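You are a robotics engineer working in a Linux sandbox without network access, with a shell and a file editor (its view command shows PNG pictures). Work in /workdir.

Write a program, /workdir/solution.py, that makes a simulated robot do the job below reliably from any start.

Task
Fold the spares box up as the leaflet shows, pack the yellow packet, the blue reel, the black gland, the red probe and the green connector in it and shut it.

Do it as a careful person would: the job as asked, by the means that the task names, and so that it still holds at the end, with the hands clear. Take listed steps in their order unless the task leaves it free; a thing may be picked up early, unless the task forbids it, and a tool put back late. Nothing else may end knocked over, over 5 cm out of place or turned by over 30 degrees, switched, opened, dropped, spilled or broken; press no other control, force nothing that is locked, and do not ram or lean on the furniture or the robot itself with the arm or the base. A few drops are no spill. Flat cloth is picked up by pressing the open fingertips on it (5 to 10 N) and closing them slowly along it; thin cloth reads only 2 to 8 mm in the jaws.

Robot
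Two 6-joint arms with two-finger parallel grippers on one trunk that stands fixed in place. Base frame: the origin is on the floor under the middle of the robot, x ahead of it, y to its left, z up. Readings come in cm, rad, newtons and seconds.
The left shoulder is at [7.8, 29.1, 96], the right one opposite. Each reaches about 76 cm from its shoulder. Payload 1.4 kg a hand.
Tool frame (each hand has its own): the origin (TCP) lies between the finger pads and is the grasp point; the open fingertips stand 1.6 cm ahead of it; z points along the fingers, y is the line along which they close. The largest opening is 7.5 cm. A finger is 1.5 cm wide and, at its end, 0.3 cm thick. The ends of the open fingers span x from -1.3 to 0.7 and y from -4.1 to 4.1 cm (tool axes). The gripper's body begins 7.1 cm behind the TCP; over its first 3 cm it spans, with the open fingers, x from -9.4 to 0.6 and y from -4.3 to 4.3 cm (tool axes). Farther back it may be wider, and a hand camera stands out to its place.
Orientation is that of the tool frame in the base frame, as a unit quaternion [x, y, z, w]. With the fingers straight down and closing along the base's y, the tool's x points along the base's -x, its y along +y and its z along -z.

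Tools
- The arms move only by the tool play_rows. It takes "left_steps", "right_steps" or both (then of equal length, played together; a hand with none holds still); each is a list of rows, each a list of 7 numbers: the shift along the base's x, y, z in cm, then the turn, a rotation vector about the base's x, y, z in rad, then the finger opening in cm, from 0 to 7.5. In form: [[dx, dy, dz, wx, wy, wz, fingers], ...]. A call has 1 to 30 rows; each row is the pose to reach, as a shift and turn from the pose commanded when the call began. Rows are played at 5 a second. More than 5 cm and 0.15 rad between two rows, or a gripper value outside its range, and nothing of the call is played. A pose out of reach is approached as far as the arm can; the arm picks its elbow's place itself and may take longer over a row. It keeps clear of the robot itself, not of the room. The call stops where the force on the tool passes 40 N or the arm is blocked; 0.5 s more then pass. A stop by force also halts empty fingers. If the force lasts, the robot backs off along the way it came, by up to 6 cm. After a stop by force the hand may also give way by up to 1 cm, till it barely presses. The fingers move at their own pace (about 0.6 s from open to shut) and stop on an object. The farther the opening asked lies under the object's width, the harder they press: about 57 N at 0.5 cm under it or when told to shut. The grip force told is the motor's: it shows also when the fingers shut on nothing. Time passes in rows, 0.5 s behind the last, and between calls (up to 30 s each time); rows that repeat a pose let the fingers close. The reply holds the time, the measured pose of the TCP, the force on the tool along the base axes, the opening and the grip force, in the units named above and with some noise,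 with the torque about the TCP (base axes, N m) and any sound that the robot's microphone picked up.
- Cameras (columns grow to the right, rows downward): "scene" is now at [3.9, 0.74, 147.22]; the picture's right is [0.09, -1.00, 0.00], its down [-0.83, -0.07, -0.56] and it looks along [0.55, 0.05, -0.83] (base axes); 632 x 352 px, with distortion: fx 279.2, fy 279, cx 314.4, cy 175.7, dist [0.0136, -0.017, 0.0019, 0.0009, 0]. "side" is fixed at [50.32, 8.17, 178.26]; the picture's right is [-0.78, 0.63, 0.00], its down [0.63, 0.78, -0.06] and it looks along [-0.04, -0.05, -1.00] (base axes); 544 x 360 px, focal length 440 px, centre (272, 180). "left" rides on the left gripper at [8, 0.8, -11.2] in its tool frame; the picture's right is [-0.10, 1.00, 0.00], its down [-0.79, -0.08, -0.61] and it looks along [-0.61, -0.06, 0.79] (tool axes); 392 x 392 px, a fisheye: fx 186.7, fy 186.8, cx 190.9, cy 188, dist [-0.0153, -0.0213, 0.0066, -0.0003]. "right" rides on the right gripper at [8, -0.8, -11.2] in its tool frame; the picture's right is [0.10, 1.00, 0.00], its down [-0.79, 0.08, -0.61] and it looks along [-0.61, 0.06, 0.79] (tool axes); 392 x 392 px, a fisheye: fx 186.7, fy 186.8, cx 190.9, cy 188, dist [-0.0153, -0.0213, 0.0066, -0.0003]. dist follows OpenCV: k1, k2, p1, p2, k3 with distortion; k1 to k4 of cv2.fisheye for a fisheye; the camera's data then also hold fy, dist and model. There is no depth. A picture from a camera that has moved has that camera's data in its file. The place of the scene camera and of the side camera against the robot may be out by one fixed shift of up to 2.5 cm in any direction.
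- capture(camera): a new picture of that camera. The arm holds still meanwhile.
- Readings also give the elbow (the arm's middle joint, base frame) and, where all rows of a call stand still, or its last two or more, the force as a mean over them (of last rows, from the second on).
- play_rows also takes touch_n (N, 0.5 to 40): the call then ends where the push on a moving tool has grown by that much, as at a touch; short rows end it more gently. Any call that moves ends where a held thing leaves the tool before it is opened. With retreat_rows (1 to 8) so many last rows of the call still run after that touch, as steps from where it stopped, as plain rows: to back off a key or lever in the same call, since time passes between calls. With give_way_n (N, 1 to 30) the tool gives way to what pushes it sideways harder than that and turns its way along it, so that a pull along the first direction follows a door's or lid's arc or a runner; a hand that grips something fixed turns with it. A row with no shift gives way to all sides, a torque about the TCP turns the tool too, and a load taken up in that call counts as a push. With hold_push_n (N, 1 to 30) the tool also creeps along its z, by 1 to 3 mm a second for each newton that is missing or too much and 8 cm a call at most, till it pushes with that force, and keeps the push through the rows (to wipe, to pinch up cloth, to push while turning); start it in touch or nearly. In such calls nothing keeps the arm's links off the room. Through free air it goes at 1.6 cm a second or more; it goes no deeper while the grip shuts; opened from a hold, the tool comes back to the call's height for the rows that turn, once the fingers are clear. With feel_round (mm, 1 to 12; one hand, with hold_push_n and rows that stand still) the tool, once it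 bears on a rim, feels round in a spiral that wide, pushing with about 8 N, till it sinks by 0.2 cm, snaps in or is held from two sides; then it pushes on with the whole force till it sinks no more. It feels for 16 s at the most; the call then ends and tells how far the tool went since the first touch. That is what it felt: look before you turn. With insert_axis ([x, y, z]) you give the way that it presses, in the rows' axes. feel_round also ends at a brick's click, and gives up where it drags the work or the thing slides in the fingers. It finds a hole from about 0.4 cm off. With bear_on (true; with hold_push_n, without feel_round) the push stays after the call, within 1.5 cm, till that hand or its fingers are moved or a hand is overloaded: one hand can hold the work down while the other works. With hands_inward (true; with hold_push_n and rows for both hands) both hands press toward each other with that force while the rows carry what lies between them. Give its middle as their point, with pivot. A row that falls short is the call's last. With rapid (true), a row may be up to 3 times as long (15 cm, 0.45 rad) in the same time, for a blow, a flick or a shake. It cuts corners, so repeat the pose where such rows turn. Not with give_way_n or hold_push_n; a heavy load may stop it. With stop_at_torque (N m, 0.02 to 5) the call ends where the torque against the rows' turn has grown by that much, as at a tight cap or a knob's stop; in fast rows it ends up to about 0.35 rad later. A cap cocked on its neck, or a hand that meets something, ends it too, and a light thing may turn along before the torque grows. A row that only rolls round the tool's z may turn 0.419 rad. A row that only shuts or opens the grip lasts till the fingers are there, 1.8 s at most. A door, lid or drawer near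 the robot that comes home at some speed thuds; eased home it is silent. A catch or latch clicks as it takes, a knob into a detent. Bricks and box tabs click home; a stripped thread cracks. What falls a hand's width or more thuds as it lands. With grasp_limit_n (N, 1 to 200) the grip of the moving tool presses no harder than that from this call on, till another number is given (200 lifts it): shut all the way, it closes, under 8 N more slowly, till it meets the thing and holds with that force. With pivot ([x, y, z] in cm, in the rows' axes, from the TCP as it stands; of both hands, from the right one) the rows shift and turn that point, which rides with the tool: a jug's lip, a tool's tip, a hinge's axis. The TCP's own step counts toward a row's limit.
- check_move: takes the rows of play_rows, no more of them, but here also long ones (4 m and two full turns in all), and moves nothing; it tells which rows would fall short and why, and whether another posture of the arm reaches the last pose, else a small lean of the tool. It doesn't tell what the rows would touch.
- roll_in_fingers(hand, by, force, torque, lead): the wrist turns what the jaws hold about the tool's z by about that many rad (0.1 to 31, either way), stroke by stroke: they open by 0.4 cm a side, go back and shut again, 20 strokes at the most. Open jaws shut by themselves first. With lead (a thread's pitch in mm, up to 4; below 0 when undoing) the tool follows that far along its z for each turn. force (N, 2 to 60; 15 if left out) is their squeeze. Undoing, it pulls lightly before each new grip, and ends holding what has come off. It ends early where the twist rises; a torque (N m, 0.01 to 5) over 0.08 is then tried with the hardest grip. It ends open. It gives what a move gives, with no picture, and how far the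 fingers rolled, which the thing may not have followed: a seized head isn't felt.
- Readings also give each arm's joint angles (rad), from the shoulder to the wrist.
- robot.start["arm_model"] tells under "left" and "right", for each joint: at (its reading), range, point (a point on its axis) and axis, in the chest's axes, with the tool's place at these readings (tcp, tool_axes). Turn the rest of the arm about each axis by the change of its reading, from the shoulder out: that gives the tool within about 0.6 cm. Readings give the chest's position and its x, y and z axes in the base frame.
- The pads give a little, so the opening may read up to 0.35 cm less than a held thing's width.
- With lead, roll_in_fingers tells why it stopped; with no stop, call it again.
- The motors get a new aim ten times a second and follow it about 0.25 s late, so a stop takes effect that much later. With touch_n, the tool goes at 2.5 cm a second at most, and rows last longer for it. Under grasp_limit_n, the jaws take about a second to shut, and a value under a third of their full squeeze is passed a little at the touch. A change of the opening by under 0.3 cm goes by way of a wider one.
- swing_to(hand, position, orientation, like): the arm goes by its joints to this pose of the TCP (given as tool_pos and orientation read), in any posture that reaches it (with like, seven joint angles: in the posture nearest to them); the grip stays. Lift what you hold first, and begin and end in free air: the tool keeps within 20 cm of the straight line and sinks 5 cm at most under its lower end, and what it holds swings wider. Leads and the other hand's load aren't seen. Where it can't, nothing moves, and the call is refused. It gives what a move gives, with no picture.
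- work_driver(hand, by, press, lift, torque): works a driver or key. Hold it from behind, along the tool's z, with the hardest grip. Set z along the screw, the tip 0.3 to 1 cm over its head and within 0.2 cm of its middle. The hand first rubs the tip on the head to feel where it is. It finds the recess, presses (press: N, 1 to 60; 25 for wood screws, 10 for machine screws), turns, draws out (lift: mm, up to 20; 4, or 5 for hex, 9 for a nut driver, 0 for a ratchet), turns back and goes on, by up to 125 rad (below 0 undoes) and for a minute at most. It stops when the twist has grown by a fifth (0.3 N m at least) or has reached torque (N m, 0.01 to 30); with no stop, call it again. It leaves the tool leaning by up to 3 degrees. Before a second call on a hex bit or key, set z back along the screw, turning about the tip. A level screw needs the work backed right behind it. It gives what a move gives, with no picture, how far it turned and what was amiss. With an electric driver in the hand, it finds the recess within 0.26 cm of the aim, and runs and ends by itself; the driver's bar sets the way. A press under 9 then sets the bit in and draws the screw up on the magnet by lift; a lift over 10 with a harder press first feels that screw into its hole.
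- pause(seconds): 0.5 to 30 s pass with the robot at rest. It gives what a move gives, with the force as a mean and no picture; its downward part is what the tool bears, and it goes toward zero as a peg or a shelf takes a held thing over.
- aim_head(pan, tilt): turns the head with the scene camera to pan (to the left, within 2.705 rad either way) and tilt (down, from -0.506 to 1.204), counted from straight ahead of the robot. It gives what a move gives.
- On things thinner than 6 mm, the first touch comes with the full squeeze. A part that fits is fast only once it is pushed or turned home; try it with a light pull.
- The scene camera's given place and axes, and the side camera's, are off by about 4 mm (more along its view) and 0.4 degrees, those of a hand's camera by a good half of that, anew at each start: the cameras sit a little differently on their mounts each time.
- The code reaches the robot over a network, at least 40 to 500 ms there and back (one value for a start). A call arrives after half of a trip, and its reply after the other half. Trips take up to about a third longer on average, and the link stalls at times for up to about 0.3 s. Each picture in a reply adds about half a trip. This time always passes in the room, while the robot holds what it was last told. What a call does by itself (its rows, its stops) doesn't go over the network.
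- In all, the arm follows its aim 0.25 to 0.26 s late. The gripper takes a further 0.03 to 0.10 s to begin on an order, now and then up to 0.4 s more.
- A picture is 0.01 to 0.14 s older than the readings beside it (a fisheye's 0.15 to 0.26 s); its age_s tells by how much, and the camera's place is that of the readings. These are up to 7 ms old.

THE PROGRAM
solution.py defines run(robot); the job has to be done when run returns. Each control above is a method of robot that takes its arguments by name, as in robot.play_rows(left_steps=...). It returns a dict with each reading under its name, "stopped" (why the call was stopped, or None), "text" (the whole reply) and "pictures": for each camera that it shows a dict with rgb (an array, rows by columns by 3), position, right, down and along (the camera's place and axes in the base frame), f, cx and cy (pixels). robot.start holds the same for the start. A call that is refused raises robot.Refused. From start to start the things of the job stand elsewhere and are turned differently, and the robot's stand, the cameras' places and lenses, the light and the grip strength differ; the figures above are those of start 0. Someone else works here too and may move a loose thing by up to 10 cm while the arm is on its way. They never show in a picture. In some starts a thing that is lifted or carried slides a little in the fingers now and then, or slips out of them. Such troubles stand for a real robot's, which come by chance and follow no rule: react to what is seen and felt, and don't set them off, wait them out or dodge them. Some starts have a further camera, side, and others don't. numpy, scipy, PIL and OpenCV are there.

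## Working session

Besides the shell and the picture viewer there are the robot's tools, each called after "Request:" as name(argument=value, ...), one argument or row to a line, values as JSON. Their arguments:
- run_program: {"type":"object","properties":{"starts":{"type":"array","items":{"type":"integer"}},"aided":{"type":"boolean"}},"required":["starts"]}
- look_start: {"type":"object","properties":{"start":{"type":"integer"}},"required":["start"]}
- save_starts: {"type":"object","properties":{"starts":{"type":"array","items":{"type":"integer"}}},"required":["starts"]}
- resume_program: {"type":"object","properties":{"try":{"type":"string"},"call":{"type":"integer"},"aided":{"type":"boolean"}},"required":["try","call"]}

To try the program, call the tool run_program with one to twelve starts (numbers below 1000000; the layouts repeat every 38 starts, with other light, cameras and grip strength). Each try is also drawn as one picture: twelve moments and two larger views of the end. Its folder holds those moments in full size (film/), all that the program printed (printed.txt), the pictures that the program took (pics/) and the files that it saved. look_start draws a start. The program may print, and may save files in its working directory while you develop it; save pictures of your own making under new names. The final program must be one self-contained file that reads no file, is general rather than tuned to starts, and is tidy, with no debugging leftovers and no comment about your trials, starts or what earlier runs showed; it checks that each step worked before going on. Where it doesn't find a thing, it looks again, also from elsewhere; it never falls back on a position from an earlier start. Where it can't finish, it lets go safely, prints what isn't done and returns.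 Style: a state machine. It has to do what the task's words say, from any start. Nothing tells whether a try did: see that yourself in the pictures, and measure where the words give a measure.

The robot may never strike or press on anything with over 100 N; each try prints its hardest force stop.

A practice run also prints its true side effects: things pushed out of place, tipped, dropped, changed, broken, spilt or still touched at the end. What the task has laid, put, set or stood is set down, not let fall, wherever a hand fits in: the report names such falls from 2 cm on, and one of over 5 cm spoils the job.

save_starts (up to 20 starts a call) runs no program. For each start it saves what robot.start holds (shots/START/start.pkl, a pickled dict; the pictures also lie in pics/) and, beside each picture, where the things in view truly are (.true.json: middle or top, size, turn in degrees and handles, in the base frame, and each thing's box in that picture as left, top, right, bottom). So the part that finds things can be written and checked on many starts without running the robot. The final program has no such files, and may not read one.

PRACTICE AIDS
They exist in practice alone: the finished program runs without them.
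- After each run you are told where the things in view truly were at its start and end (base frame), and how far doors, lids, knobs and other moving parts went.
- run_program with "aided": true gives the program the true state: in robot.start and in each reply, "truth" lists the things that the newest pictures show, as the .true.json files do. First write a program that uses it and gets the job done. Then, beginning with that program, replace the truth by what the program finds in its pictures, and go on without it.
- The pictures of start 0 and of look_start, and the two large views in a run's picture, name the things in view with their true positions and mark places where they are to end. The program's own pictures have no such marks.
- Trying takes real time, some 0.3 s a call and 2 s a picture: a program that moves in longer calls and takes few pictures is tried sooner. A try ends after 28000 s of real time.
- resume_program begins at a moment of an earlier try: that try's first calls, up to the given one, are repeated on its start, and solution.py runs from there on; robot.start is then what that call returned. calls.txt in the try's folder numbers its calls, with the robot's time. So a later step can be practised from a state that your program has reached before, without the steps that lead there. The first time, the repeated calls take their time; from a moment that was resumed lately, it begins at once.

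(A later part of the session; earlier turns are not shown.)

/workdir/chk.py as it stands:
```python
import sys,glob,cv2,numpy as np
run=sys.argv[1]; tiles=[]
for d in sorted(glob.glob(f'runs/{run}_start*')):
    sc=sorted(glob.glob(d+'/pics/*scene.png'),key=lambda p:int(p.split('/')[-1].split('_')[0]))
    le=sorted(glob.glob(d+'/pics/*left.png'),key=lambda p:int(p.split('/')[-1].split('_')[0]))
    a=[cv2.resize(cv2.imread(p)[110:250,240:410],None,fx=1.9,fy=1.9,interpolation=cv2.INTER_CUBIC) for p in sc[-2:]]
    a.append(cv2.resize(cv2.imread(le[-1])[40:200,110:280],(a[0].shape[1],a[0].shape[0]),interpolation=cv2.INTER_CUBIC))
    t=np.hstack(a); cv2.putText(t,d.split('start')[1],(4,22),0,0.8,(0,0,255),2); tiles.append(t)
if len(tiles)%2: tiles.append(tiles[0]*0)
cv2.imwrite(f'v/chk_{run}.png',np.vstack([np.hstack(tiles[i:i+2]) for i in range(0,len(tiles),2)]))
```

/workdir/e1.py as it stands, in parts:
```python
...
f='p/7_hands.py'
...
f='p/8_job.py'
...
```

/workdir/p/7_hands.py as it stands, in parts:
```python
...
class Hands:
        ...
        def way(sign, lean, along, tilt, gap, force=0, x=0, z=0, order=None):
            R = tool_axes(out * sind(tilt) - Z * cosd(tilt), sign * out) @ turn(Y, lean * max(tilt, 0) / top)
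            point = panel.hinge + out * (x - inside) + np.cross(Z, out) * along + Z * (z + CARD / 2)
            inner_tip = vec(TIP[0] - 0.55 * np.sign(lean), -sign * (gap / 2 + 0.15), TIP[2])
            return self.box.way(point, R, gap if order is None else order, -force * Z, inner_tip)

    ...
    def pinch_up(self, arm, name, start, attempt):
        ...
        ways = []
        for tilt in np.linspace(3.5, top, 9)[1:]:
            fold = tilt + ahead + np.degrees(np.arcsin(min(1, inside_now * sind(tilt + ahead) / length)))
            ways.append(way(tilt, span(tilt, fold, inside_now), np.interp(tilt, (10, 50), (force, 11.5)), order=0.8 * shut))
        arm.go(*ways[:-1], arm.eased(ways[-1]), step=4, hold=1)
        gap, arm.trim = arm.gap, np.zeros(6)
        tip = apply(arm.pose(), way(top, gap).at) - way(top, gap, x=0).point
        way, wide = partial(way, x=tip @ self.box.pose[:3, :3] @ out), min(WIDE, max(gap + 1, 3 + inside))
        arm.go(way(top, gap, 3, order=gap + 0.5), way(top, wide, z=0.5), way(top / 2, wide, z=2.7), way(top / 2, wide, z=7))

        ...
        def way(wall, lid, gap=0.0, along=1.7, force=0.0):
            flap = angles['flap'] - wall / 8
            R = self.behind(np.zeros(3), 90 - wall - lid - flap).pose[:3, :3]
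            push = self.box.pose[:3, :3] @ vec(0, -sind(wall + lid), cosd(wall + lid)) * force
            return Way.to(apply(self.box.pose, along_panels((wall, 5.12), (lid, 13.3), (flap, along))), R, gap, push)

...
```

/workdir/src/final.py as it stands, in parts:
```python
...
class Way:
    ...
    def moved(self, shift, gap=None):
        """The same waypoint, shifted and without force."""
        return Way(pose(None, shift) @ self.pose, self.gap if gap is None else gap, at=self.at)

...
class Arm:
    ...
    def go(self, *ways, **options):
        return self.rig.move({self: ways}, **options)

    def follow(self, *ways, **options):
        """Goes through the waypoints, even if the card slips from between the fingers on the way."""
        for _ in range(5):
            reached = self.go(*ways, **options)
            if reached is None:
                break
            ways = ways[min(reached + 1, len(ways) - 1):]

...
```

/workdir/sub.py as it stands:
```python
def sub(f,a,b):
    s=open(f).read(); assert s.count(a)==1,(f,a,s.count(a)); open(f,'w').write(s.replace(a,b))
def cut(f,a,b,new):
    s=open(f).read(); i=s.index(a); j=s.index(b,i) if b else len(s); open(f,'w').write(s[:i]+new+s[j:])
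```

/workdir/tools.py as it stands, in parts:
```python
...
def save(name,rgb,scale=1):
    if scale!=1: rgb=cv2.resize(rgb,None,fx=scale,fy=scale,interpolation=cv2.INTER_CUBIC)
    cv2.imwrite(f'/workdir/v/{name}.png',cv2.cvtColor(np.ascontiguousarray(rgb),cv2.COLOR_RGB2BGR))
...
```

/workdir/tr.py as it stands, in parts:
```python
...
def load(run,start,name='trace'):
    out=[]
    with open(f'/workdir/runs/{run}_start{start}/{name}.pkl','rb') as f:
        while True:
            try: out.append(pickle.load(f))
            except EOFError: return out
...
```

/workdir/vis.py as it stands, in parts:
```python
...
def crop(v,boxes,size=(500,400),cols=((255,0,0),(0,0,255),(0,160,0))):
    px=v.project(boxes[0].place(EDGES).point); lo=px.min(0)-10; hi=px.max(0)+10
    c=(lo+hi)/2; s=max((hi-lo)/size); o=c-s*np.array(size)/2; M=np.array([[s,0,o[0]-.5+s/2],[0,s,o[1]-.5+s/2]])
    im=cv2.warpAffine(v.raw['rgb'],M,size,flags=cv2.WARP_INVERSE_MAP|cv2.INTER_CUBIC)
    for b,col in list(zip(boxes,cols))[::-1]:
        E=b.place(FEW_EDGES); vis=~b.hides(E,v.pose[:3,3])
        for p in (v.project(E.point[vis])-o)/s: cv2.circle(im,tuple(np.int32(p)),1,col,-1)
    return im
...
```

```bash
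cd /workdir; python3 chk.py 076; tail -32 runs/076_start206/calls.txt | cut -c1-220; cat seq.py; python3 seq.py 076 206 850 1000 scene,left,right
```

```text
423 918.1 s play_rows
424 920.0 s play_rows
425 923.4 s play_rows
426 927.0 s play_rows
427 928.5 s play_rows
428 929.8 s play_rows
429 936.7 s play_rows
430 937.7 s play_rows
431 940.6 s play_rows
432 942.9 s play_rows
433 944.8 s play_rows
434 945.8 s swing_to
435 947.3 s play_rows
436 948.4 s swing_to
437 951.8 s play_rows
438 952.2 s capture
439 952.7 s capture
440 953.2 s capture
441 956.2 s play_rows
442 956.6 s capture
443 957.1 s capture
444 957.6 s capture
445 962.4 s play_rows
446 963.7 s play_rows
447 965.6 s play_rows
448 967.3 s play_rows
449 968.5 s play_rows
450 969.6 s swing_to
451 970.9 s play_rows
452 972.0 s swing_to
453 976.9 s play_rows
454 977.2 s capture
import sys,glob,re,os
from PIL import Image,ImageDraw
run,s=sys.argv[1:3]; t0,t1=map(float,sys.argv[3:5]); cams=sys.argv[5].split(',')
d=f'runs/{run}_start{s}'
calls=[l.split() for l in open(d+'/calls.txt')]
TS=[float(c[1]) for c in calls if c[3]=='capture']
num=lambda f:int(f.split('/')[-1].split('_')[0])
fs=[f for f in sorted(glob.glob(d+'/pics/*.png'),key=lambda f:(num(f),os.path.getmtime(f))) if num(f)]
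print(len(TS),len(fs),'pauses',[c[1] for c in calls if c[3]=='pause'])
ims=[]
for f,t in zip(fs[::-1],TS[::-1]):
    if t0<=t<=t1 and any(c in f.split('/')[-1] for c in cams):
        im=Image.open(f).convert('RGB')
        im=(im.crop((80,40,310,250)) if 'scene' not in f else im.crop((245,120,425,284))).resize((276,252))
        ImageDraw.Draw(im).text((3,3),f'{num(f)} {t:.0f}s',fill=(255,0,0)); ims.insert(0,im)
w,h=ims[0].size; c=6 if len(cams)>1 else 5
o=Image.new('RGB',(w*c,h*((len(ims)+c-1)//c)))
for i,im in enumerate(ims): o.paste(im,(w*(i%c),h*(i//c)))
o.save(f'v/seq_{run}_{s}.png')
95 95 pauses ['748.6', '793.3']
```

```bash
cd /workdir; sed -n 95,404p p/2_arm.py
```

```text
        yaw = np.arcsin(np.clip(z[..., 1] * c - z[..., 0] * s, -1, 1))
        normal = np.stack([np.sin(pitch) * c, np.sin(pitch) * s, np.cos(pitch)], -1)
        roll = np.arctan2((y * normal).sum(-1), -(x * normal).sum(-1))
        q = np.stack([-self.side * azimuth, shoulder, elbow, pitch + np.pi / 2 - shoulder - elbow,
                      np.pi / 2 + self.side * yaw, -self.side * roll], -1)
        from_trunk = np.hypot(np.maximum(0, (out + 2) * c - 9), np.maximum(0, up + 8)) - 4.5
        reach = np.min([upper + fore - span, from_trunk, 15 * np.minimum(q - JOINT_LOW, JOINT_HIGH - q).min(-1)], 0)
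        return q, reach, self.shoulder + np.vstack([wrist, np.stack([(out + 2) * c, (out + 2) * s, up], -1)])

    def torques(self, q, loads):
        """The joint torques in N m from loads given as (link, point, force)."""
        _, points, axes = self.forward(q)
        return sum((axes * np.cross(point - points, force)).sum(1) * (np.arange(6) <= link)
                   for link, point, force in loads) / 100

    def flex(self, q, push, at):
        """How far the links bend under their weight and under a push of the tool."""
        T, points, _ = self.forward(q)
        return JOINT_FLEX * self.torques(q, [(1, points[1:3].mean(0), -14.7 * Z), (2, points[2:4].mean(0), -9.8 * Z),
                                             (3, points[4], -7.8 * Z), (5, apply(T, (-3, 0, -10)), -8.8 * Z),
                                             (5, apply(T, at), -push)])

    def displaced(self, T, q, change):
        return self.forward(q + change)[0] @ inverse(self.forward(q)[0]) @ T


class Arm:
    """One arm, moved in true poses: its calibration, its give and its friction are made up for here."""

    # The likely size of its errors: six joint offsets, the camera's mount, the shoulder's place and tilt.
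    ERRORS = np.r_[np.radians([1, 1, 1, 2.5, 2.5, 2.5]), 0.3, 0.3, 0.4, np.radians([0.3] * 3), [1.5] * 3,
                   np.radians([1, 1])]

    def __init__(self, rig, name, side):
        self.rig, self.name, self.side = rig, name, side
        self.chain = Chain(rig.readings['arm_model'][name], side)
        self.set_errors(np.zeros(len(self.ERRORS)))
        self.trim = np.zeros(6)
        self.command, self.opening = self.reading(), min(WIDE, self.gap)
        self.adrift = True      # the commanded pose is only roughly known
        self.other = None
        self.pressing = None    # the waypoint at which it holds the box down
        self.load = None        # while it carries a part: the waypoint at which it took it

    def set_errors(self, errors):
        shoulder = pose(None, self.chain.shoulder)
        self.offsets, self.mount = errors[:6], nudge(errors[6:12])
        self.base = shoulder @ nudge(np.r_[errors[12:], 0]) @ inverse(shoulder)

    def read(self, what):
        return self.rig.readings[f'{self.name}_{what}']

    @property
    def gap(self):
        return self.read('finger_gap')

    def reading(self):
        return pose(Rotation.from_quat(self.read('orientation')).as_matrix(), self.read('tool_pos'))

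    def pose(self, push=np.zeros(3), reading=None):
        """Where the tool truly is."""
        T = self.reading() if reading is None else reading
        q = self.chain.backward(T)[0]
        return self.base @ self.chain.displaced(T, q, self.offsets + self.chain.flex(q, push, TIP))

    def hides(self, eye, point):
        """Whether the hand is in the way from the eye to the point."""
        fingers = [lattice((0,), (side * (self.gap / 2 + 0.3),), (1, -0.5, -2, -3.5, -5)) for side in (1, -1)]
        rays = apply(self.pose(), np.vstack([HAND, *fingers])) - eye
        sight = unit(point - eye)
        return ((rays @ sight > 8) & (norm(np.cross(rays, sight)) < 1.5)).any()

    def joints(self, T):
        return self.chain.backward(inverse(self.base) @ T)[0]

    def aim(self, way):
        """The pose to command so that the tool comes to the waypoint and pushes as asked."""
        T, q = inverse(self.base) @ way.pose, self.joints(way.pose)
        load = self.chain.torques(q, [(5, apply(T, way.at), way.push)])
        change = self.trim - self.offsets - self.chain.flex(q, way.push, way.at) + load / SERVO_STIFFNESS
        return self.chain.displaced(T, q, change)

    def eased(self, way):
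        """The waypoint with no more force than the arm can exert there without being taken for blocked."""
        lag = norm(self.aim(way)[:3, 3] - self.aim(Way(way.pose))[:3, 3])
        return replace(way, push=way.push * min(1, 9 / max(lag, 1)))

    def margin(self, ways, obstacles=np.zeros((0, 3))):
        """The least room left by reach, joint ranges, the robot's body, the things around and the other arm."""
        poses = np.array([way.pose for way in ways])
        _, reach, wrist = self.chain.backward(inverse(self.base) @ poses)
        if reach.min() < -1:
            return reach.min()
        aims = np.array([self.aim(way) for way in ways])
        pushing, (x, _, z) = self.chain.backward(aims)[1], np.vstack([apply(T, BULK) for T in aims]).T
        hand, whole = (np.vstack([apply(T, points) for T in poses]) for points in (HAND, HAND_AND_FINGERS))
        other = self.other.pose()
        other_hand, other_wrist = apply(other, HAND_AND_FINGERS), self.other.chain.backward(other)[2]
        return min(reach.min(), pushing.min(), np.maximum(x - 17.3, z - 90).min(), self.rig.clearance(hand).min() - 1.5,
                   self.rig.clearance(wrist).min() - 5.5, cdist(whole, other_hand).min() - 2.5,
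                   cdist(wrist, other_hand).min() - 6.5, cdist(whole, other_wrist).min() - 6.5,
                   cdist(hand, obstacles).min(initial=99) - 1.8, cdist(wrist, obstacles).min(initial=99) - 6)

    def choose(self, plan, options, enough=1.5, **around):
        """The first option whose waypoints leave enough room, or else the one that leaves most."""
        self.trim = np.zeros(6)
        best, most = None, -np.inf
        for option in options:
            margin = self.margin(plan(*option), **around)
            if margin > most:
                best, most = option, margin
            if most >= enough:
                break
        return best, most

    def plan(self, plan, options, enough=1.5):
        return plan(*self.choose(plan, options, enough)[0])

    def go(self, *ways, **options):
        return self.rig.move({self: ways}, **options)

    def follow(self, *ways, **options):
        """Goes through the waypoints, even if the card slips from between the fingers on the way."""
        for _ in range(5):
            reached = self.go(*ways, **options)
            if reached is None:
                break
            ways = ways[min(reached + 1, len(ways) - 1):]

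    def grip(self, gap, **options):
        """Moves only the fingers."""
        return self.rig.move({self: [Way(None, gap)]}, **options)

    def settle(self, way, limit=0.04):
        self.rig.settle({self: way}, limit)

    def press(self, way):
        """Sets the fingertips down at the waypoint and leaves them pushing."""
        self.travel(way.moved(8 * Z))
        self.settle(way.moved(0.8 * Z))
        self.follow(way.moved(-0.5 * Z), way, step=0.4, hold=1, grasp_limit_n=200)
        self.pressing = way

    def leave(self, *shifts, step=3):
        """Stops pressing and goes by these shifts from where it is."""
        self.trim, self.pressing = np.zeros(6), None
        self.follow(*map(Way(self.pose()).moved, shifts), step=step)

    def rise(self, shift=(0, 0, 0)):
        self.leave(0.8 * Z, 4 * Z - 4 * self.pose()[:3, 2] + shift)

    def resync(self):
        """Makes the commanded pose known again; for free air."""
        self.command = T = self.reading()
        try:
            self.rig.take(self.rig.robot.swing_to(
                hand=self.name, position=T[:3, 3].tolist(), like=self.read('joint angles'),
                orientation=Rotation.from_matrix(T[:3, :3]).as_quat().tolist()))
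            self.adrift = False
        except self.rig.robot.Refused:
            pass

    def aloft(self, T, height):
        """The pose lifted to the height, tilted as far as it takes to stay in reach, and drawn back from the shelf."""
        position = T[:3, 3] + Z * max(0, height - apply(T, TIP)[2])
        axis = np.cross(position - self.chain.shoulder, Z)
        poses = np.array([pose(turn(axis, angle) @ T[:3, :3], position) for angle in range(0, 42, 3)])
        _, reach, wrist = self.chain.backward(inverse(self.base) @ poses)
        best = np.argmax(np.minimum(np.minimum(reach, 1.2), self.rig.clearance(wrist).reshape(2, -1).min(0) - 5))
        points = np.vstack([apply(poses[best], HAND), wrist[best::len(poses)] + (4, 4, 0)])[:, :2]
        return pose(None, (X + Y) * min(0, (self.rig.shelf - points).max(1).min() - 2)) @ poses[best]

    def route(self, way, height):
        """Waypoints up, across by the joints and down to the goal."""
        self.trim = np.zeros(6)
        start, end = self.aloft(self.pose(), height), self.aloft(way.pose, height)
        first, last = self.joints(start), self.joints(end)
        shares = np.linspace(0, 1, int(np.abs(last - first).max() / 0.18) + 2)[1:-1]
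        between = [self.aloft(self.base @ self.chain.forward(first + (last - first) * share)[0], height)
                   for share in shares]
        return [Way(T) for T in (start, *between)] + [Way(end, way.gap), way]

    def travel(self, way, height=None):
        return self.rig.travel({self: way}, height)


class Rig:
    """The robot: its readings, its two arms and its cameras."""

    def __init__(self, robot):
        self.robot, self.readings = robot, dict(robot.start)
        self.arms = self.left, self.right = Arm(self, 'left', 1), Arm(self, 'right', -1)
        self.left.other, self.right.other = self.right, self.left
        self.head = np.eye(4)
        self.headroom = TABLE + 12      # fingertips at this height pass over all that is on the table
        self.horizon = [0], [np.inf]    # for each y, the x at which the leaflet stands
        self.shelf = vec(999, 999)      # the near corner of what stands beside the table
        self.clicks = 0

    def clearance(self, points):
        """How far these points keep from the robot's body, the table, the leaflet and the shelf."""
        x, y, z = points.T
        return np.min([np.maximum(x - 16, z - 89.5), z - TABLE, np.interp(y, *self.horizon) + 0.2 * (z - TABLE) + 1.5 - x,
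                       (self.shelf - points[:, :2]).max(1)], 0)

    def take(self, reply):
        self.readings.update(reply)
        self.clicks += reply.get('heard', '').count('click')
        return reply

    def pause(self, seconds):
        self.take(self.robot.pause(seconds=seconds))

    def view(self, arm=None):
        """A new picture from a hand's camera, or else from the head's."""
        camera = arm.name if arm else 'scene'
        view = View(self.take(self.robot.capture(camera=camera))['pictures'][camera], arm)
        view.pose = self.camera_pose(view)
        return view

    def camera_pose(self, view):
        if view.arm is None:
            return view.nominal @ self.head
        return view.arm.pose(reading=view.reading) @ view.arm.mount @ inverse(view.reading) @ view.nominal

    def travel(self, goals, height=None):
        routes = {}
        for arm, way in goals.items():
            routes[arm] = arm.route(way, height or self.headroom)
            if arm.adrift:
                arm.go(routes[arm][0], hold=1)
                arm.resync()
        slipped = self.move(routes, step=4)
        for arm, way in goals.items():
            if slipped is None and way.point[2] < TABLE + 16 and norm(apply(arm.pose(), way.at) - way.point) > 5:
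                raise Stopped('the hand did not get there')
        return slipped

    def settle(self, goals, limit):
        """Goes to waypoints and trims away what friction and unforeseen forces leave, by up to that many rad."""
        paths = {arm: [way] for arm, way in goals.items()}
        self.move(paths, hold=1)
        for _ in range(4):
            poses = {arm: arm.pose(way.push) for arm, way in goals.items()}
            if all(norm(apply(poses[arm], way.at) - way.point) < 0.15 and norm(difference(poses[arm], way.pose)[3:]) < 0.02
                   for arm, way in goals.items()):
                break
            for arm, way in goals.items():
                arm.trim = np.clip(arm.trim + 0.8 * (arm.joints(way.pose) - arm.joints(poses[arm])), -limit, limit)
            self.move(paths, hold=1)

    @staticmethod
    def rows(paths, first, step, ramp, hold):
        """Cuts paths, from that waypoint on, into rows short enough to be played.
        Each row has its waypoint's number and each arm's pose and opening."""
        rows, now = [], {arm: (arm.command, arm.opening) for arm in paths}
        for number in range(first, max(len(path) for path in paths.values())):
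            goal, count = {}, 1
            for arm, path in paths.items():
                way, (T, gap) = path[min(number, len(path) - 1)], now[arm]
                goal[arm] = (T if way.pose is None else arm.aim(way), gap if way.gap is None else way.gap)
                change = difference(T, goal[arm][0])
                count = max(count, norm(change[:3]) / step, norm(change[3:]) / 0.135,
                            ramp * abs(goal[arm][1] - gap) / 0.9)
            for share in np.linspace(0, 1, int(np.ceil(count)) + 1)[1:]:
                row = {}
                for arm in paths:
                    gap = now[arm][1] + (goal[arm][1] - now[arm][1]) * (share if ramp else 1)
                    last = rows[-1][1][arm][1] if rows else arm.opening
                    # A very small change of the opening would go by way of a wider one.
                    row[arm] = (blend(now[arm][0], goal[arm][0], share), last if abs(gap - last) < 0.33 else gap)
                rows.append((number, row))
            now = goal
        return rows + rows[-1:] * hold

    def play(self, rows, options):
        """Plays rows in one call and keeps track of what is commanded.
        Returns the waypoint at which the call ended early, or None."""
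        steps = {f'{arm.name}_steps': [[*difference(arm.command, row[arm][0]).tolist(), float(np.clip(row[arm][1], 0, WIDE))]
                                       for _, row in rows] for arm in rows[0][1]}
        reply = self.take(self.robot.play_rows(**steps, **options))
        short = {arm: text for key, text in reply.items() for arm in rows[0][1] if arm.name in key and 'reach' in key}
        ends = [int(number) for text in (reply['stopped'] or '', *short.values()) for number in re.findall(r'row (\d+)', text)]
        end = min(ends + [len(rows)]) - 1
        for arm, (T, gap) in rows[end][1].items():
            if arm in short:
                before = rows[end - 1][1][arm][0] if end else arm.command
                missing = float((re.findall(r'short by ([\d.]+) cm', short[arm]) or [0])[0])
                T, arm.adrift = blend(T, before, min(1, missing / (norm(difference(T, before)[:3]) + 0.01))), True
            arm.command, arm.opening = T, gap
        if reply['stopped']:
            for arm in self.arms:
                arm.command, arm.adrift = arm.reading(), True
        return rows[end][0] if short or reply['stopped'] else None

    def move(self, paths, step=3.0, hold=0, ramp=False, **options):
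        """Plays the arms' paths together, leaving out waypoints that are out of reach. Returns the number of the
        waypoint at which a held thing left the fingers, or None; raises Stopped when a hand ran into something."""
        rows = self.rows(paths, 0, step, ramp, hold)
        while rows:
            ended = self.play(rows[:30], options)
            if stop := self.readings['stopped']:
                if 'left the tool' not in stop:
                    raise Stopped(stop)
                for arm in self.arms:
                    if arm.pressing and arm not in paths:
                        arm.follow(arm.pressing, step=1)
                return ended
            rows = rows[30:] if ended is None else self.rows(paths, ended + 1, step, ramp, hold)
        return None
```

View /workdir/runs/076_start206/film.png

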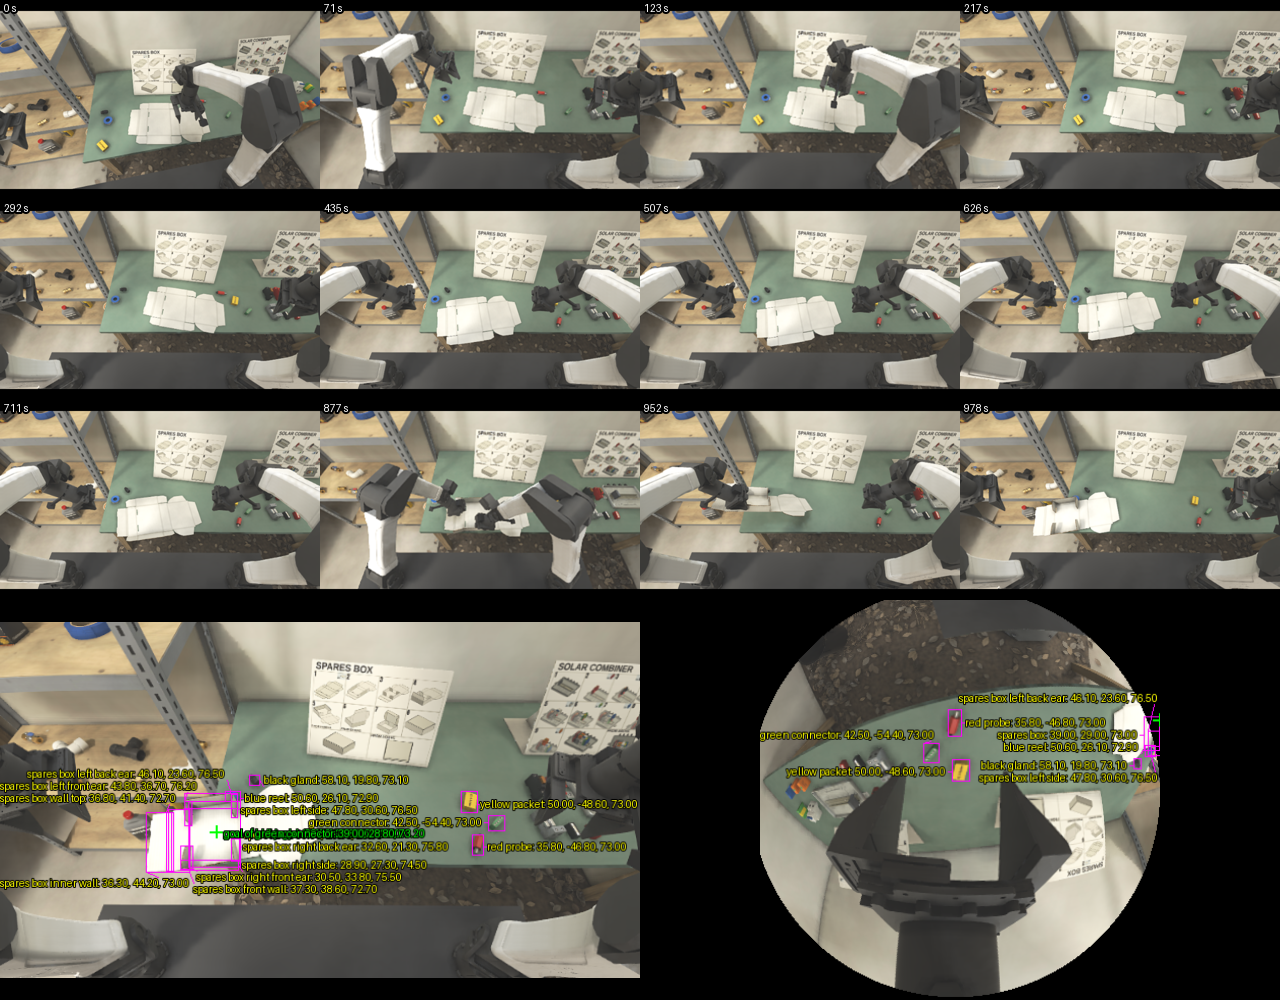

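```bash
cd /workdir; sed -n 392,441p runs/076_start206/calls.txt | awk '{printf "%s:%s%s ",$1,$2,($4=="play_rows"?"":$4)}'; echo; python3 - <<'E'
import glob,cv2,numpy as np,os
fs=sorted(glob.glob('/workdir/runs/076_start206/pics/*.png'),key=lambda p:int(p.split('/')[-1].split('_')[0]))[-7:-1]
print([f.split('/')[-1] for f in fs])
ims=[cv2.imread(f) for f in fs]
ims=[cv2.resize(i[60:300,130:370],(600,600),interpolation=cv2.INTER_CUBIC) if i.shape[1]>400 else cv2.resize(i,(600,600),interpolation=cv2.INTER_CUBIC) for i in ims]
cv2.imwrite('/workdir/v/a206.png',np.hstack(ims[:3]))
E
cat > q33.py <<'E'
from tr import *
import glob
for d in sorted(glob.glob('runs/06[3-8]_start*')):
    run,s=d[5:8],int(d.split('start')[1])
    try: T=load(run,s)
    except Exception: continue
    for i,r in enumerate(T):
        if r['stop'] and 'fold_ear' in r['who']: print(run,s,r['n'],r['stop'][:150])
E
python3 q33.py
```

```text
392:831.5capture 393:832.0capture 394:832.5capture 395:835.2 396:836.9 397:838.2 398:844.1 399:848.0 400:849.4 401:850.7 402:857.6 403:859.8 404:863.1 405:867.5 406:869.0 407:870.3 408:877.2 409:878.5 410:881.8 411:883.9 412:887.4 413:887.7capture 414:888.3capture 415:888.8capture 416:893.6 417:895.3 418:896.6 419:903.1 420:908.4 421:909.9 422:911.2 423:918.1 424:920.0 425:923.4 426:927.0 427:928.5 428:929.8 429:936.7 430:937.7 431:940.6 432:942.9 433:944.8 434:945.8swing_to 435:947.3 436:948.4swing_to 437:951.8 438:952.2capture 439:952.7capture 440:953.2capture 441:956.2 
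['482_scene.png', '483_left.png', '484_right.png', '486_scene.png', '487_left.png', '488_right.png']
```

View /workdir/v/a206.png

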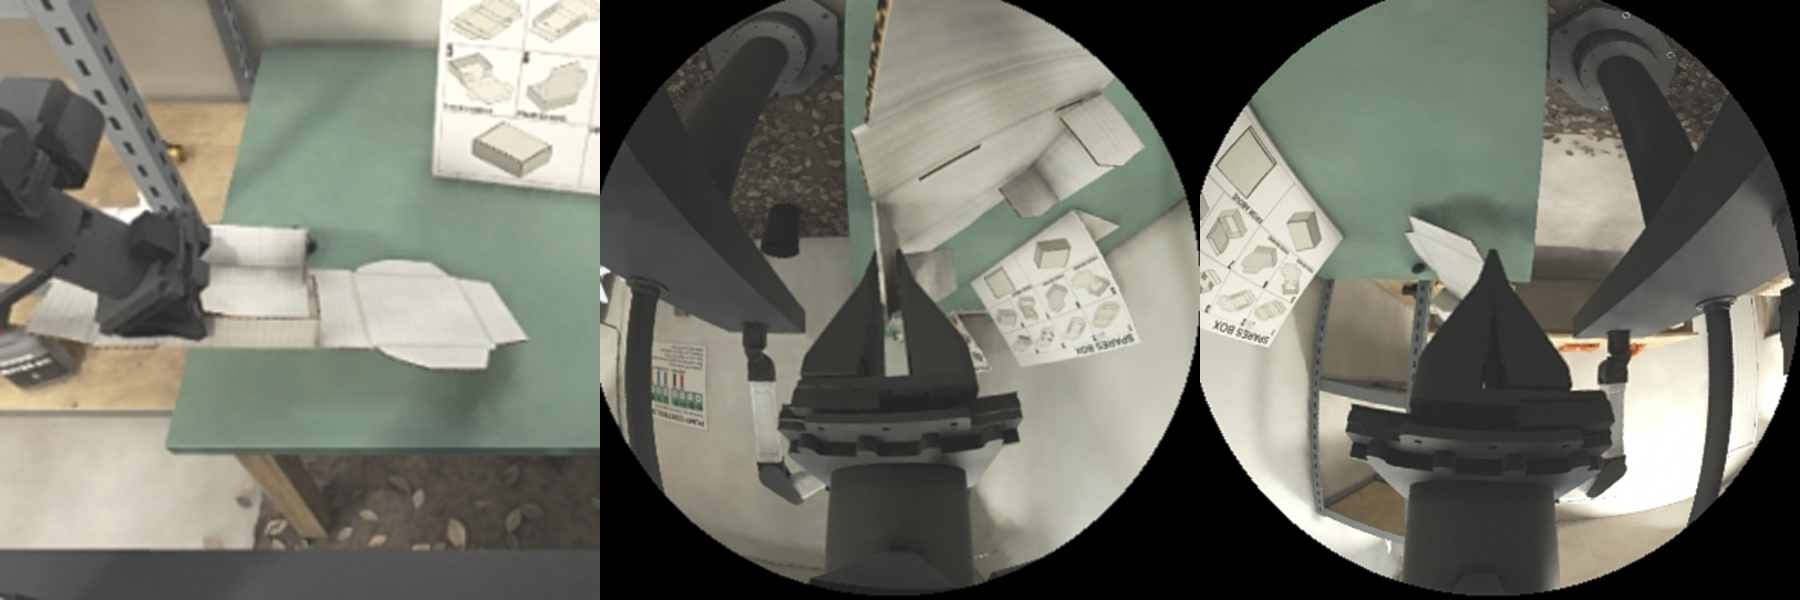

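```bash
cd /workdir; cat > q33.py <<'E'
from tr import *
import glob
C=Counter()
for d in sorted(glob.glob('runs/06[3-8]_start*')+glob.glob('runs/07[134]_start*')):
    run,s=d[5:8],int(d.split('start')[1])
    try: T=load(run,s)
    except Exception: continue
    for i,r in enumerate(T):
        if r['stop']: C[('slip' if 'left the tool' in r['stop'] else 'force' if 'force' in r['stop'] else 'block',' '.join(w for w in r['who'][:6] if w not in ('g','move','run','main')))]+=1
for k,v in sorted(C.items()): print(v,*k)
E
python3 q33.py; grep -n "\.go(\|\.go,\|rig.move\|\.grip(" p/7_hands.py p/8_job.py p/6_bench.py | cut -c1-110 | sed 's/  */ /g'
```

```text
6 block drag bring start_crease <genexpr>
1 block drag bring start_crease sides
15 block go follow pinch_over wings
3 block go follow press hold_down wings
1 block go follow roll_front front
1 block go follow work_front roll_front
1 block go go pinch_up start_crease
51 block go pinch_up start_crease <genexpr>
1 block go push_over sides
1 block travel park overview search_views find_parts
4 force go follow lock_front front
1 force go follow pinch_over wings
2 force go follow press lock_front
5 force go follow roll_front front
2 force go follow work_front lock_front
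1 force go follow work_front roll_front
1 force go pick pack
11 force go pinch_up start_crease <genexpr>
2 slip go follow go
1 slip go follow leave lock_front
11 slip go follow pinch_over wings
6 slip go go pinch_up start_crease
60 slip go pinch_up start_crease <genexpr>
8 slip grip free_hands recover
1 slip grip pick pack
1 slip grip pick set_aside
1 slip travel travel carry <genexpr> put
p/7_hands.py:67: self.rig.move({arm: [path[0].moved(Z)] for arm, path in paths.items()})
p/7_hands.py:68: self.rig.move({arm: [path[0].moved(-0.5 * Z), path[0]] for arm, path in paths.items()}
p/7_hands.py:70: self.rig.move(paths, 1.2, hold=1)
p/7_hands.py:77: self.rig.move({arm: [end] for arm, end in ends.items()}, 0.6, hold=1)
p/7_hands.py:78: self.rig.move({arm: [Way(arm.pose()).moved(Z * z) for z in (0, 0.6, 1.5, 6)] for arm i
p/7_hands.py:111: arm.go(way(level, wide, z=3.2))
p/7_hands.py:114: arm.go(landing, step=0.5, hold=1)
p/7_hands.py:117: arm.go(way(level, wide, force), step=0.6)
p/7_hands.py:125: arm.go(way(level, span(level, start), force, order=shut), hold=3, grasp_limit_n=7)
p/7_hands.py:128: arm.go(*(way(tilt, span(0, 0) - 0.15, force, order=shut) for tilt in tilts))
p/7_hands.py:132: return arm.go(way(3.5, gap, 3, order=gap + 0.5), way(3.5, wide, z=0.5), way(3.5, 
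p/7_hands.py:133: arm.go(way(3.5 * flat, gap, force, order=shut), grasp_limit_n=11)
p/7_hands.py:140: arm.go(*ways[:-1], arm.eased(ways[-1]), step=4, hold=1)
p/7_hands.py:144: arm.go(way(top, gap, 3, order=gap + 0.5), way(top, wide, z=0.5), way(top / 2, wide, z
p/7_hands.py:155: arm.go(way(3, wide, z=0.9), step=1.5)
p/7_hands.py:156: arm.go(way(3, wide, z=-0.5), way(3, wide, 16), step=0.5, grasp_limit_n=200)
p/7_hands.py:215: arm.go(*ways[2:-5], step=1, hold=2)
p/7_hands.py:221: arm.go(*ways[-5:], step=1.5)
p/7_hands.py:260: arm.go(*ways[2:13], step=1.3, hold=6, ramp=True, grasp_limit_n=25)
p/7_hands.py:261: arm.go(*ways[13:], step=1.5, ramp=True)
p/7_hands.py:289: arm.go(way(-19.5, 0.7, 35), step=1.5, hold=1)
p/7_hands.py:313: self.front_arm.go(way, step=1.2, grasp_limit_n=200)
p/7_hands.py:354: arm.go(way(*start, 3.2), step=1.2, hold=1)
p/7_hands.py:355: arm.grip(0, hold=4, grasp_limit_n=20)
p/7_hands.py:359: arm.go(way(20, 7, 3.2), way(20, 7, 3.2, 8), step=1.5)
p/7_hands.py:396: self.lid_arm.go(self.on_lid(65, 22, 10, 1), self.on_lid(48, 14, 12, 0), last, last.mo
p/7_hands.py:417: tucker.go(self.on_flap(62, rest, 3.0, 0, off=3))
p/7_hands.py:426: self.rig.move({arm: [both(*step)[arm] for step in steps] for arm in (tucker, push
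p/7_hands.py:433: self.rig.move({tucker: [self.at_front(y, z, 42, x=0) for y, z in ((-6.3, 6.4), (-8, 7
p/7_hands.py:466: arm.go(start, end, step=0.7, hold=2)
p/7_hands.py:475: arm.go(above, hold=1)
p/7_hands.py:484: arm.go(way, step=1.2)
p/7_hands.py:485: arm.grip(0, hold=4, grasp_limit_n=30)
p/7_hands.py:487: arm.grip(way.gap, hold=2)
p/7_hands.py:488: arm.go(way.moved(8 * Z), step=2)
p/7_hands.py:491: return self.carry(arm, partial(arm.go, way.moved(3 * Z, 0), step=1.5))
p/7_hands.py:499: arm.grip(0, hold=3)
p/7_hands.py:509: partial(arm.settle, way.moved(2.6 * Z, 0)), partial(arm.go, way.moved(-0.1 *
p/7_hands.py:513: arm.grip(gap, hold=2)
p/7_hands.py:514: arm.go(way.moved(Z * 3, gap), way.moved(Z * 8, gap), step=2)
p/8_job.py:92: arm.grip(WIDE if self.step in (State.EARS, State.FRONT) else min(WIDE, arm.gap +
p/8_job.py:370: arm.go(replace(above, gap=None), above, hold=2)
p/6_bench.py:90: arm.go(way, hold=1)
p/6_bench.py:158: arm.go(way, hold=1)
```

View /workdir/v/chk_076.png

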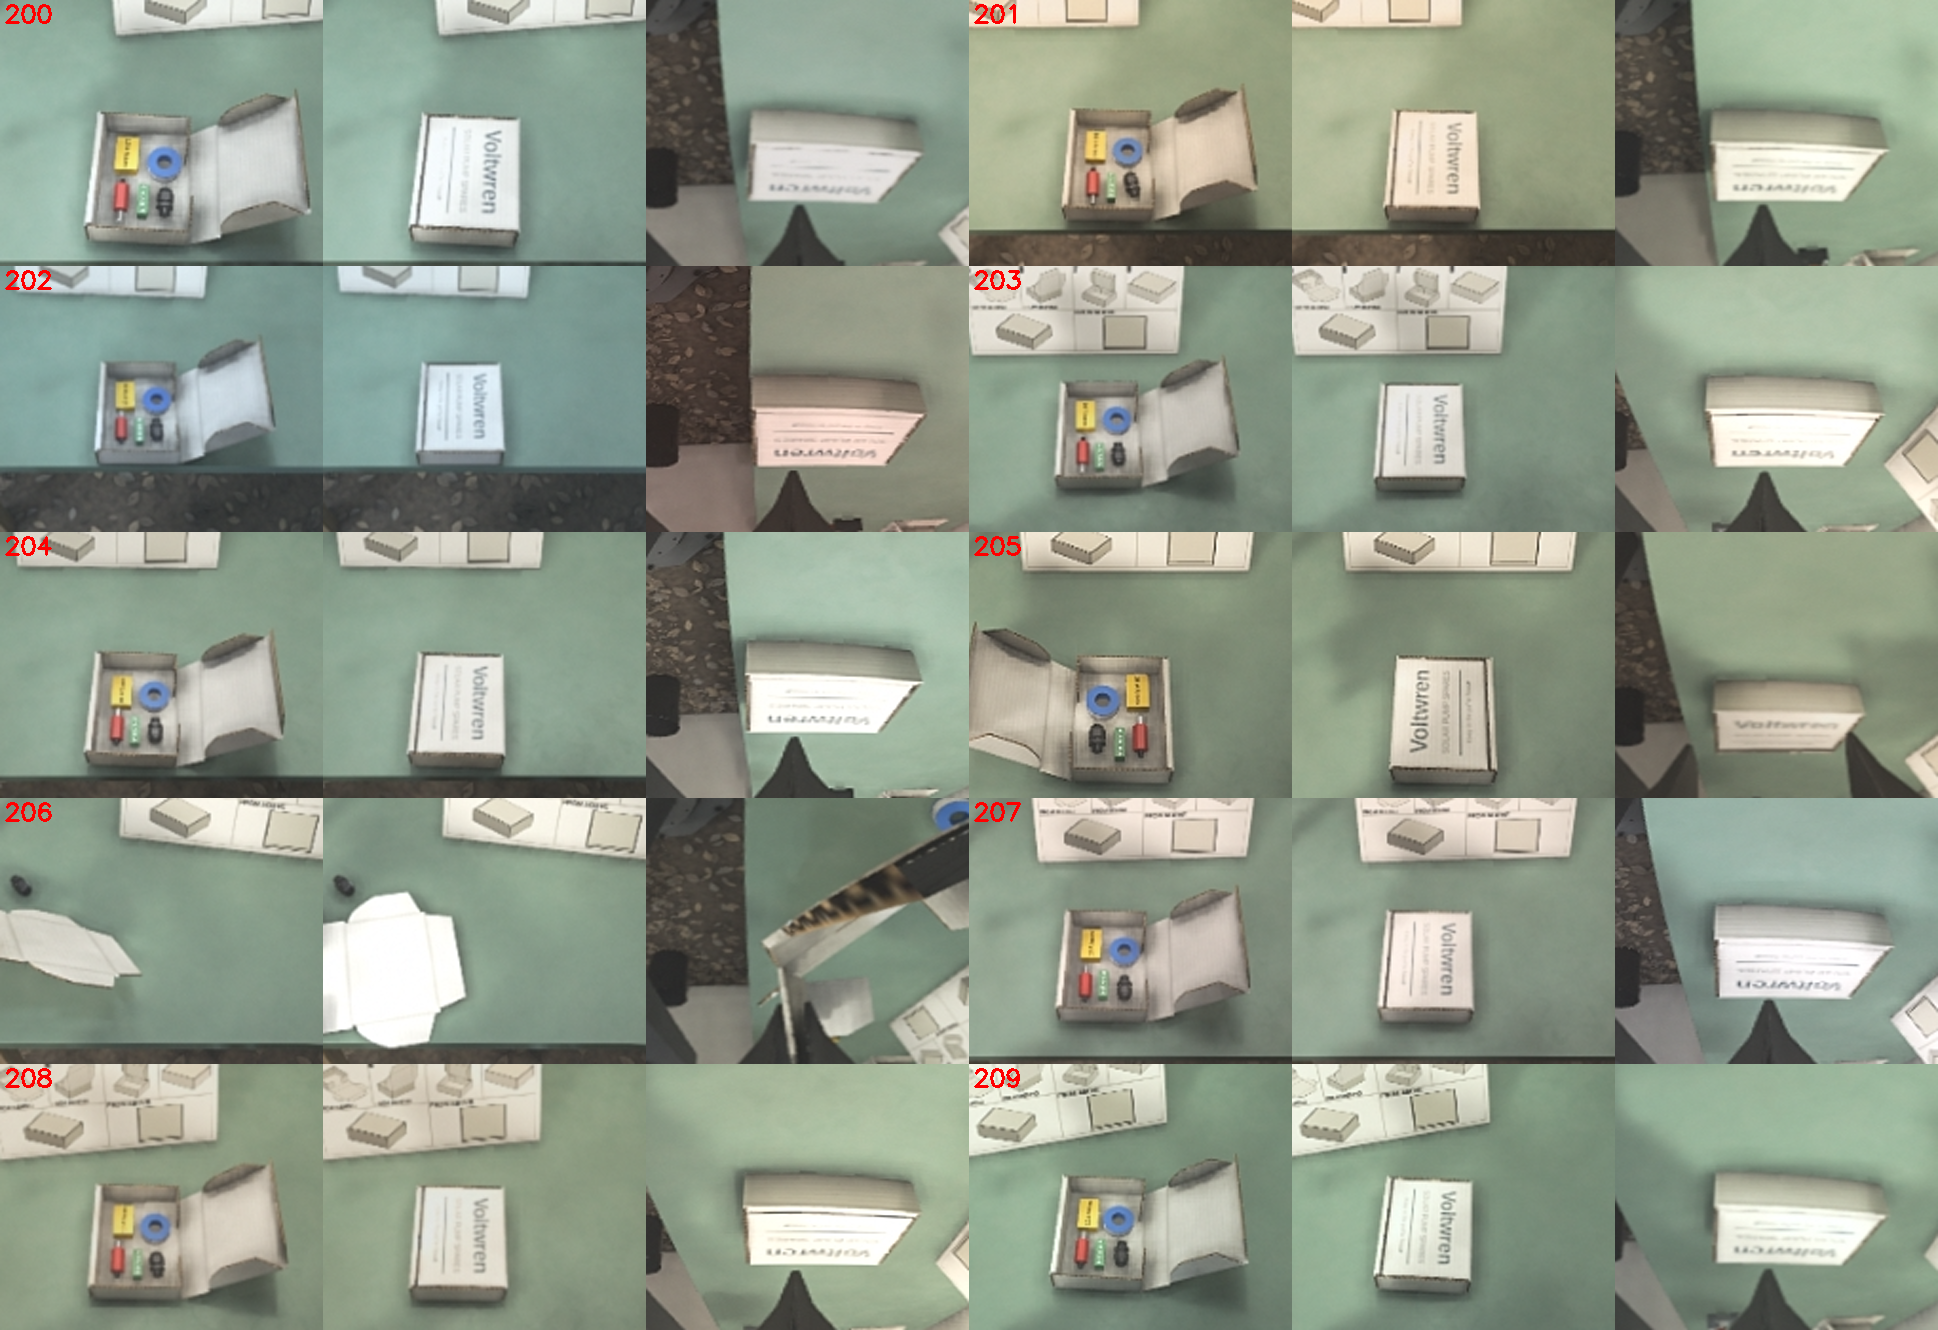

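```bash
cd /workdir; python3 - <<'E'
from sub import *
f='p/7_hands.py'
sub(f,"return arm.go(way(3.5, gap, 3,","return arm.follow(way(3.5, gap, 3,")
sub(f,"arm.go(way(top, gap, 3, order=gap + 0.5), way(top, wide, z=0.5), way(top / 2, wide, z=2.7), way(top / 2, wide, z=7))",
      "arm.follow(way(top, gap, 3, order=gap + 0.5), way(top, wide, z=0.5), *(way(top / 2, wide, z=z) for z in (2.7, 7)))")
sub(f,"arm.go(*ways[2:13],","arm.follow(*ways[2:13],")
sub(f,"arm.go(*ways[13:],","arm.follow(*ways[13:],")
sub(f,"arm.go(way(20, 7, 3.2),","arm.follow(way(20, 7, 3.2),")
sub(f,"arm.go(way.moved(8 * Z), step=2)","arm.follow(way.moved(8 * Z), step=2)")
sub(f,"arm.go(way.moved(Z * 3, gap),","arm.follow(way.moved(Z * 3, gap),")
E
cat > seq2.py <<'E'
import sys,glob,os
from PIL import Image,ImageDraw
run,s=sys.argv[1:3]; t0,t1=map(float,sys.argv[3:5]); cam=sys.argv[5]
d=f'runs/{run}_start{s}'
calls=[l.split() for l in open(d+'/calls.txt')]
TS=[float(c[1]) for c in calls if c[3]=='capture']
num=lambda f:int(f.split('/')[-1].split('_')[0])
fs=[f for f in sorted(glob.glob(d+'/pics/*.png'),key=lambda f:(num(f),os.path.getmtime(f))) if num(f)]
ims=[]
for f,t in zip(fs[::-1],TS[::-1]):
    if t0<=t<=t1 and cam in f.split('/')[-1]:
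        im=Image.open(f).convert('RGB')
        im=(im.crop((100,40,290,200)) if 'scene' not in f else im.crop((235,130,425,290)))
        ImageDraw.Draw(im).text((3,3),f'{t:.0f}s',fill=(255,0,0)); ims.insert(0,im)
w,h=ims[0].size; c=8
o=Image.new('RGB',(w*c,h*((len(ims)+c-1)//c)))
for i,im in enumerate(ims): o.paste(im,(w*(i%c),h*(i//c)))
o.save('v/seq2.png')
E
python3 seq2.py 075 195 380 1200 left; for d in runs/07[256]_start*; do echo -n "${d#runs/0??_start}:$(grep -c swing_to $d/calls.txt) "; done
```

```text
124:6 125:10 129:15 131:10 132:6 137:6 138:6 139:4 140:17 150:6 190:6 191:12 192:4 193:6 194:6 195:8 196:4 197:4 198:14 199:4 200:4 201:6 202:10 203:7 204:6 205:4 206:12 207:6 208:9 209:2 
```

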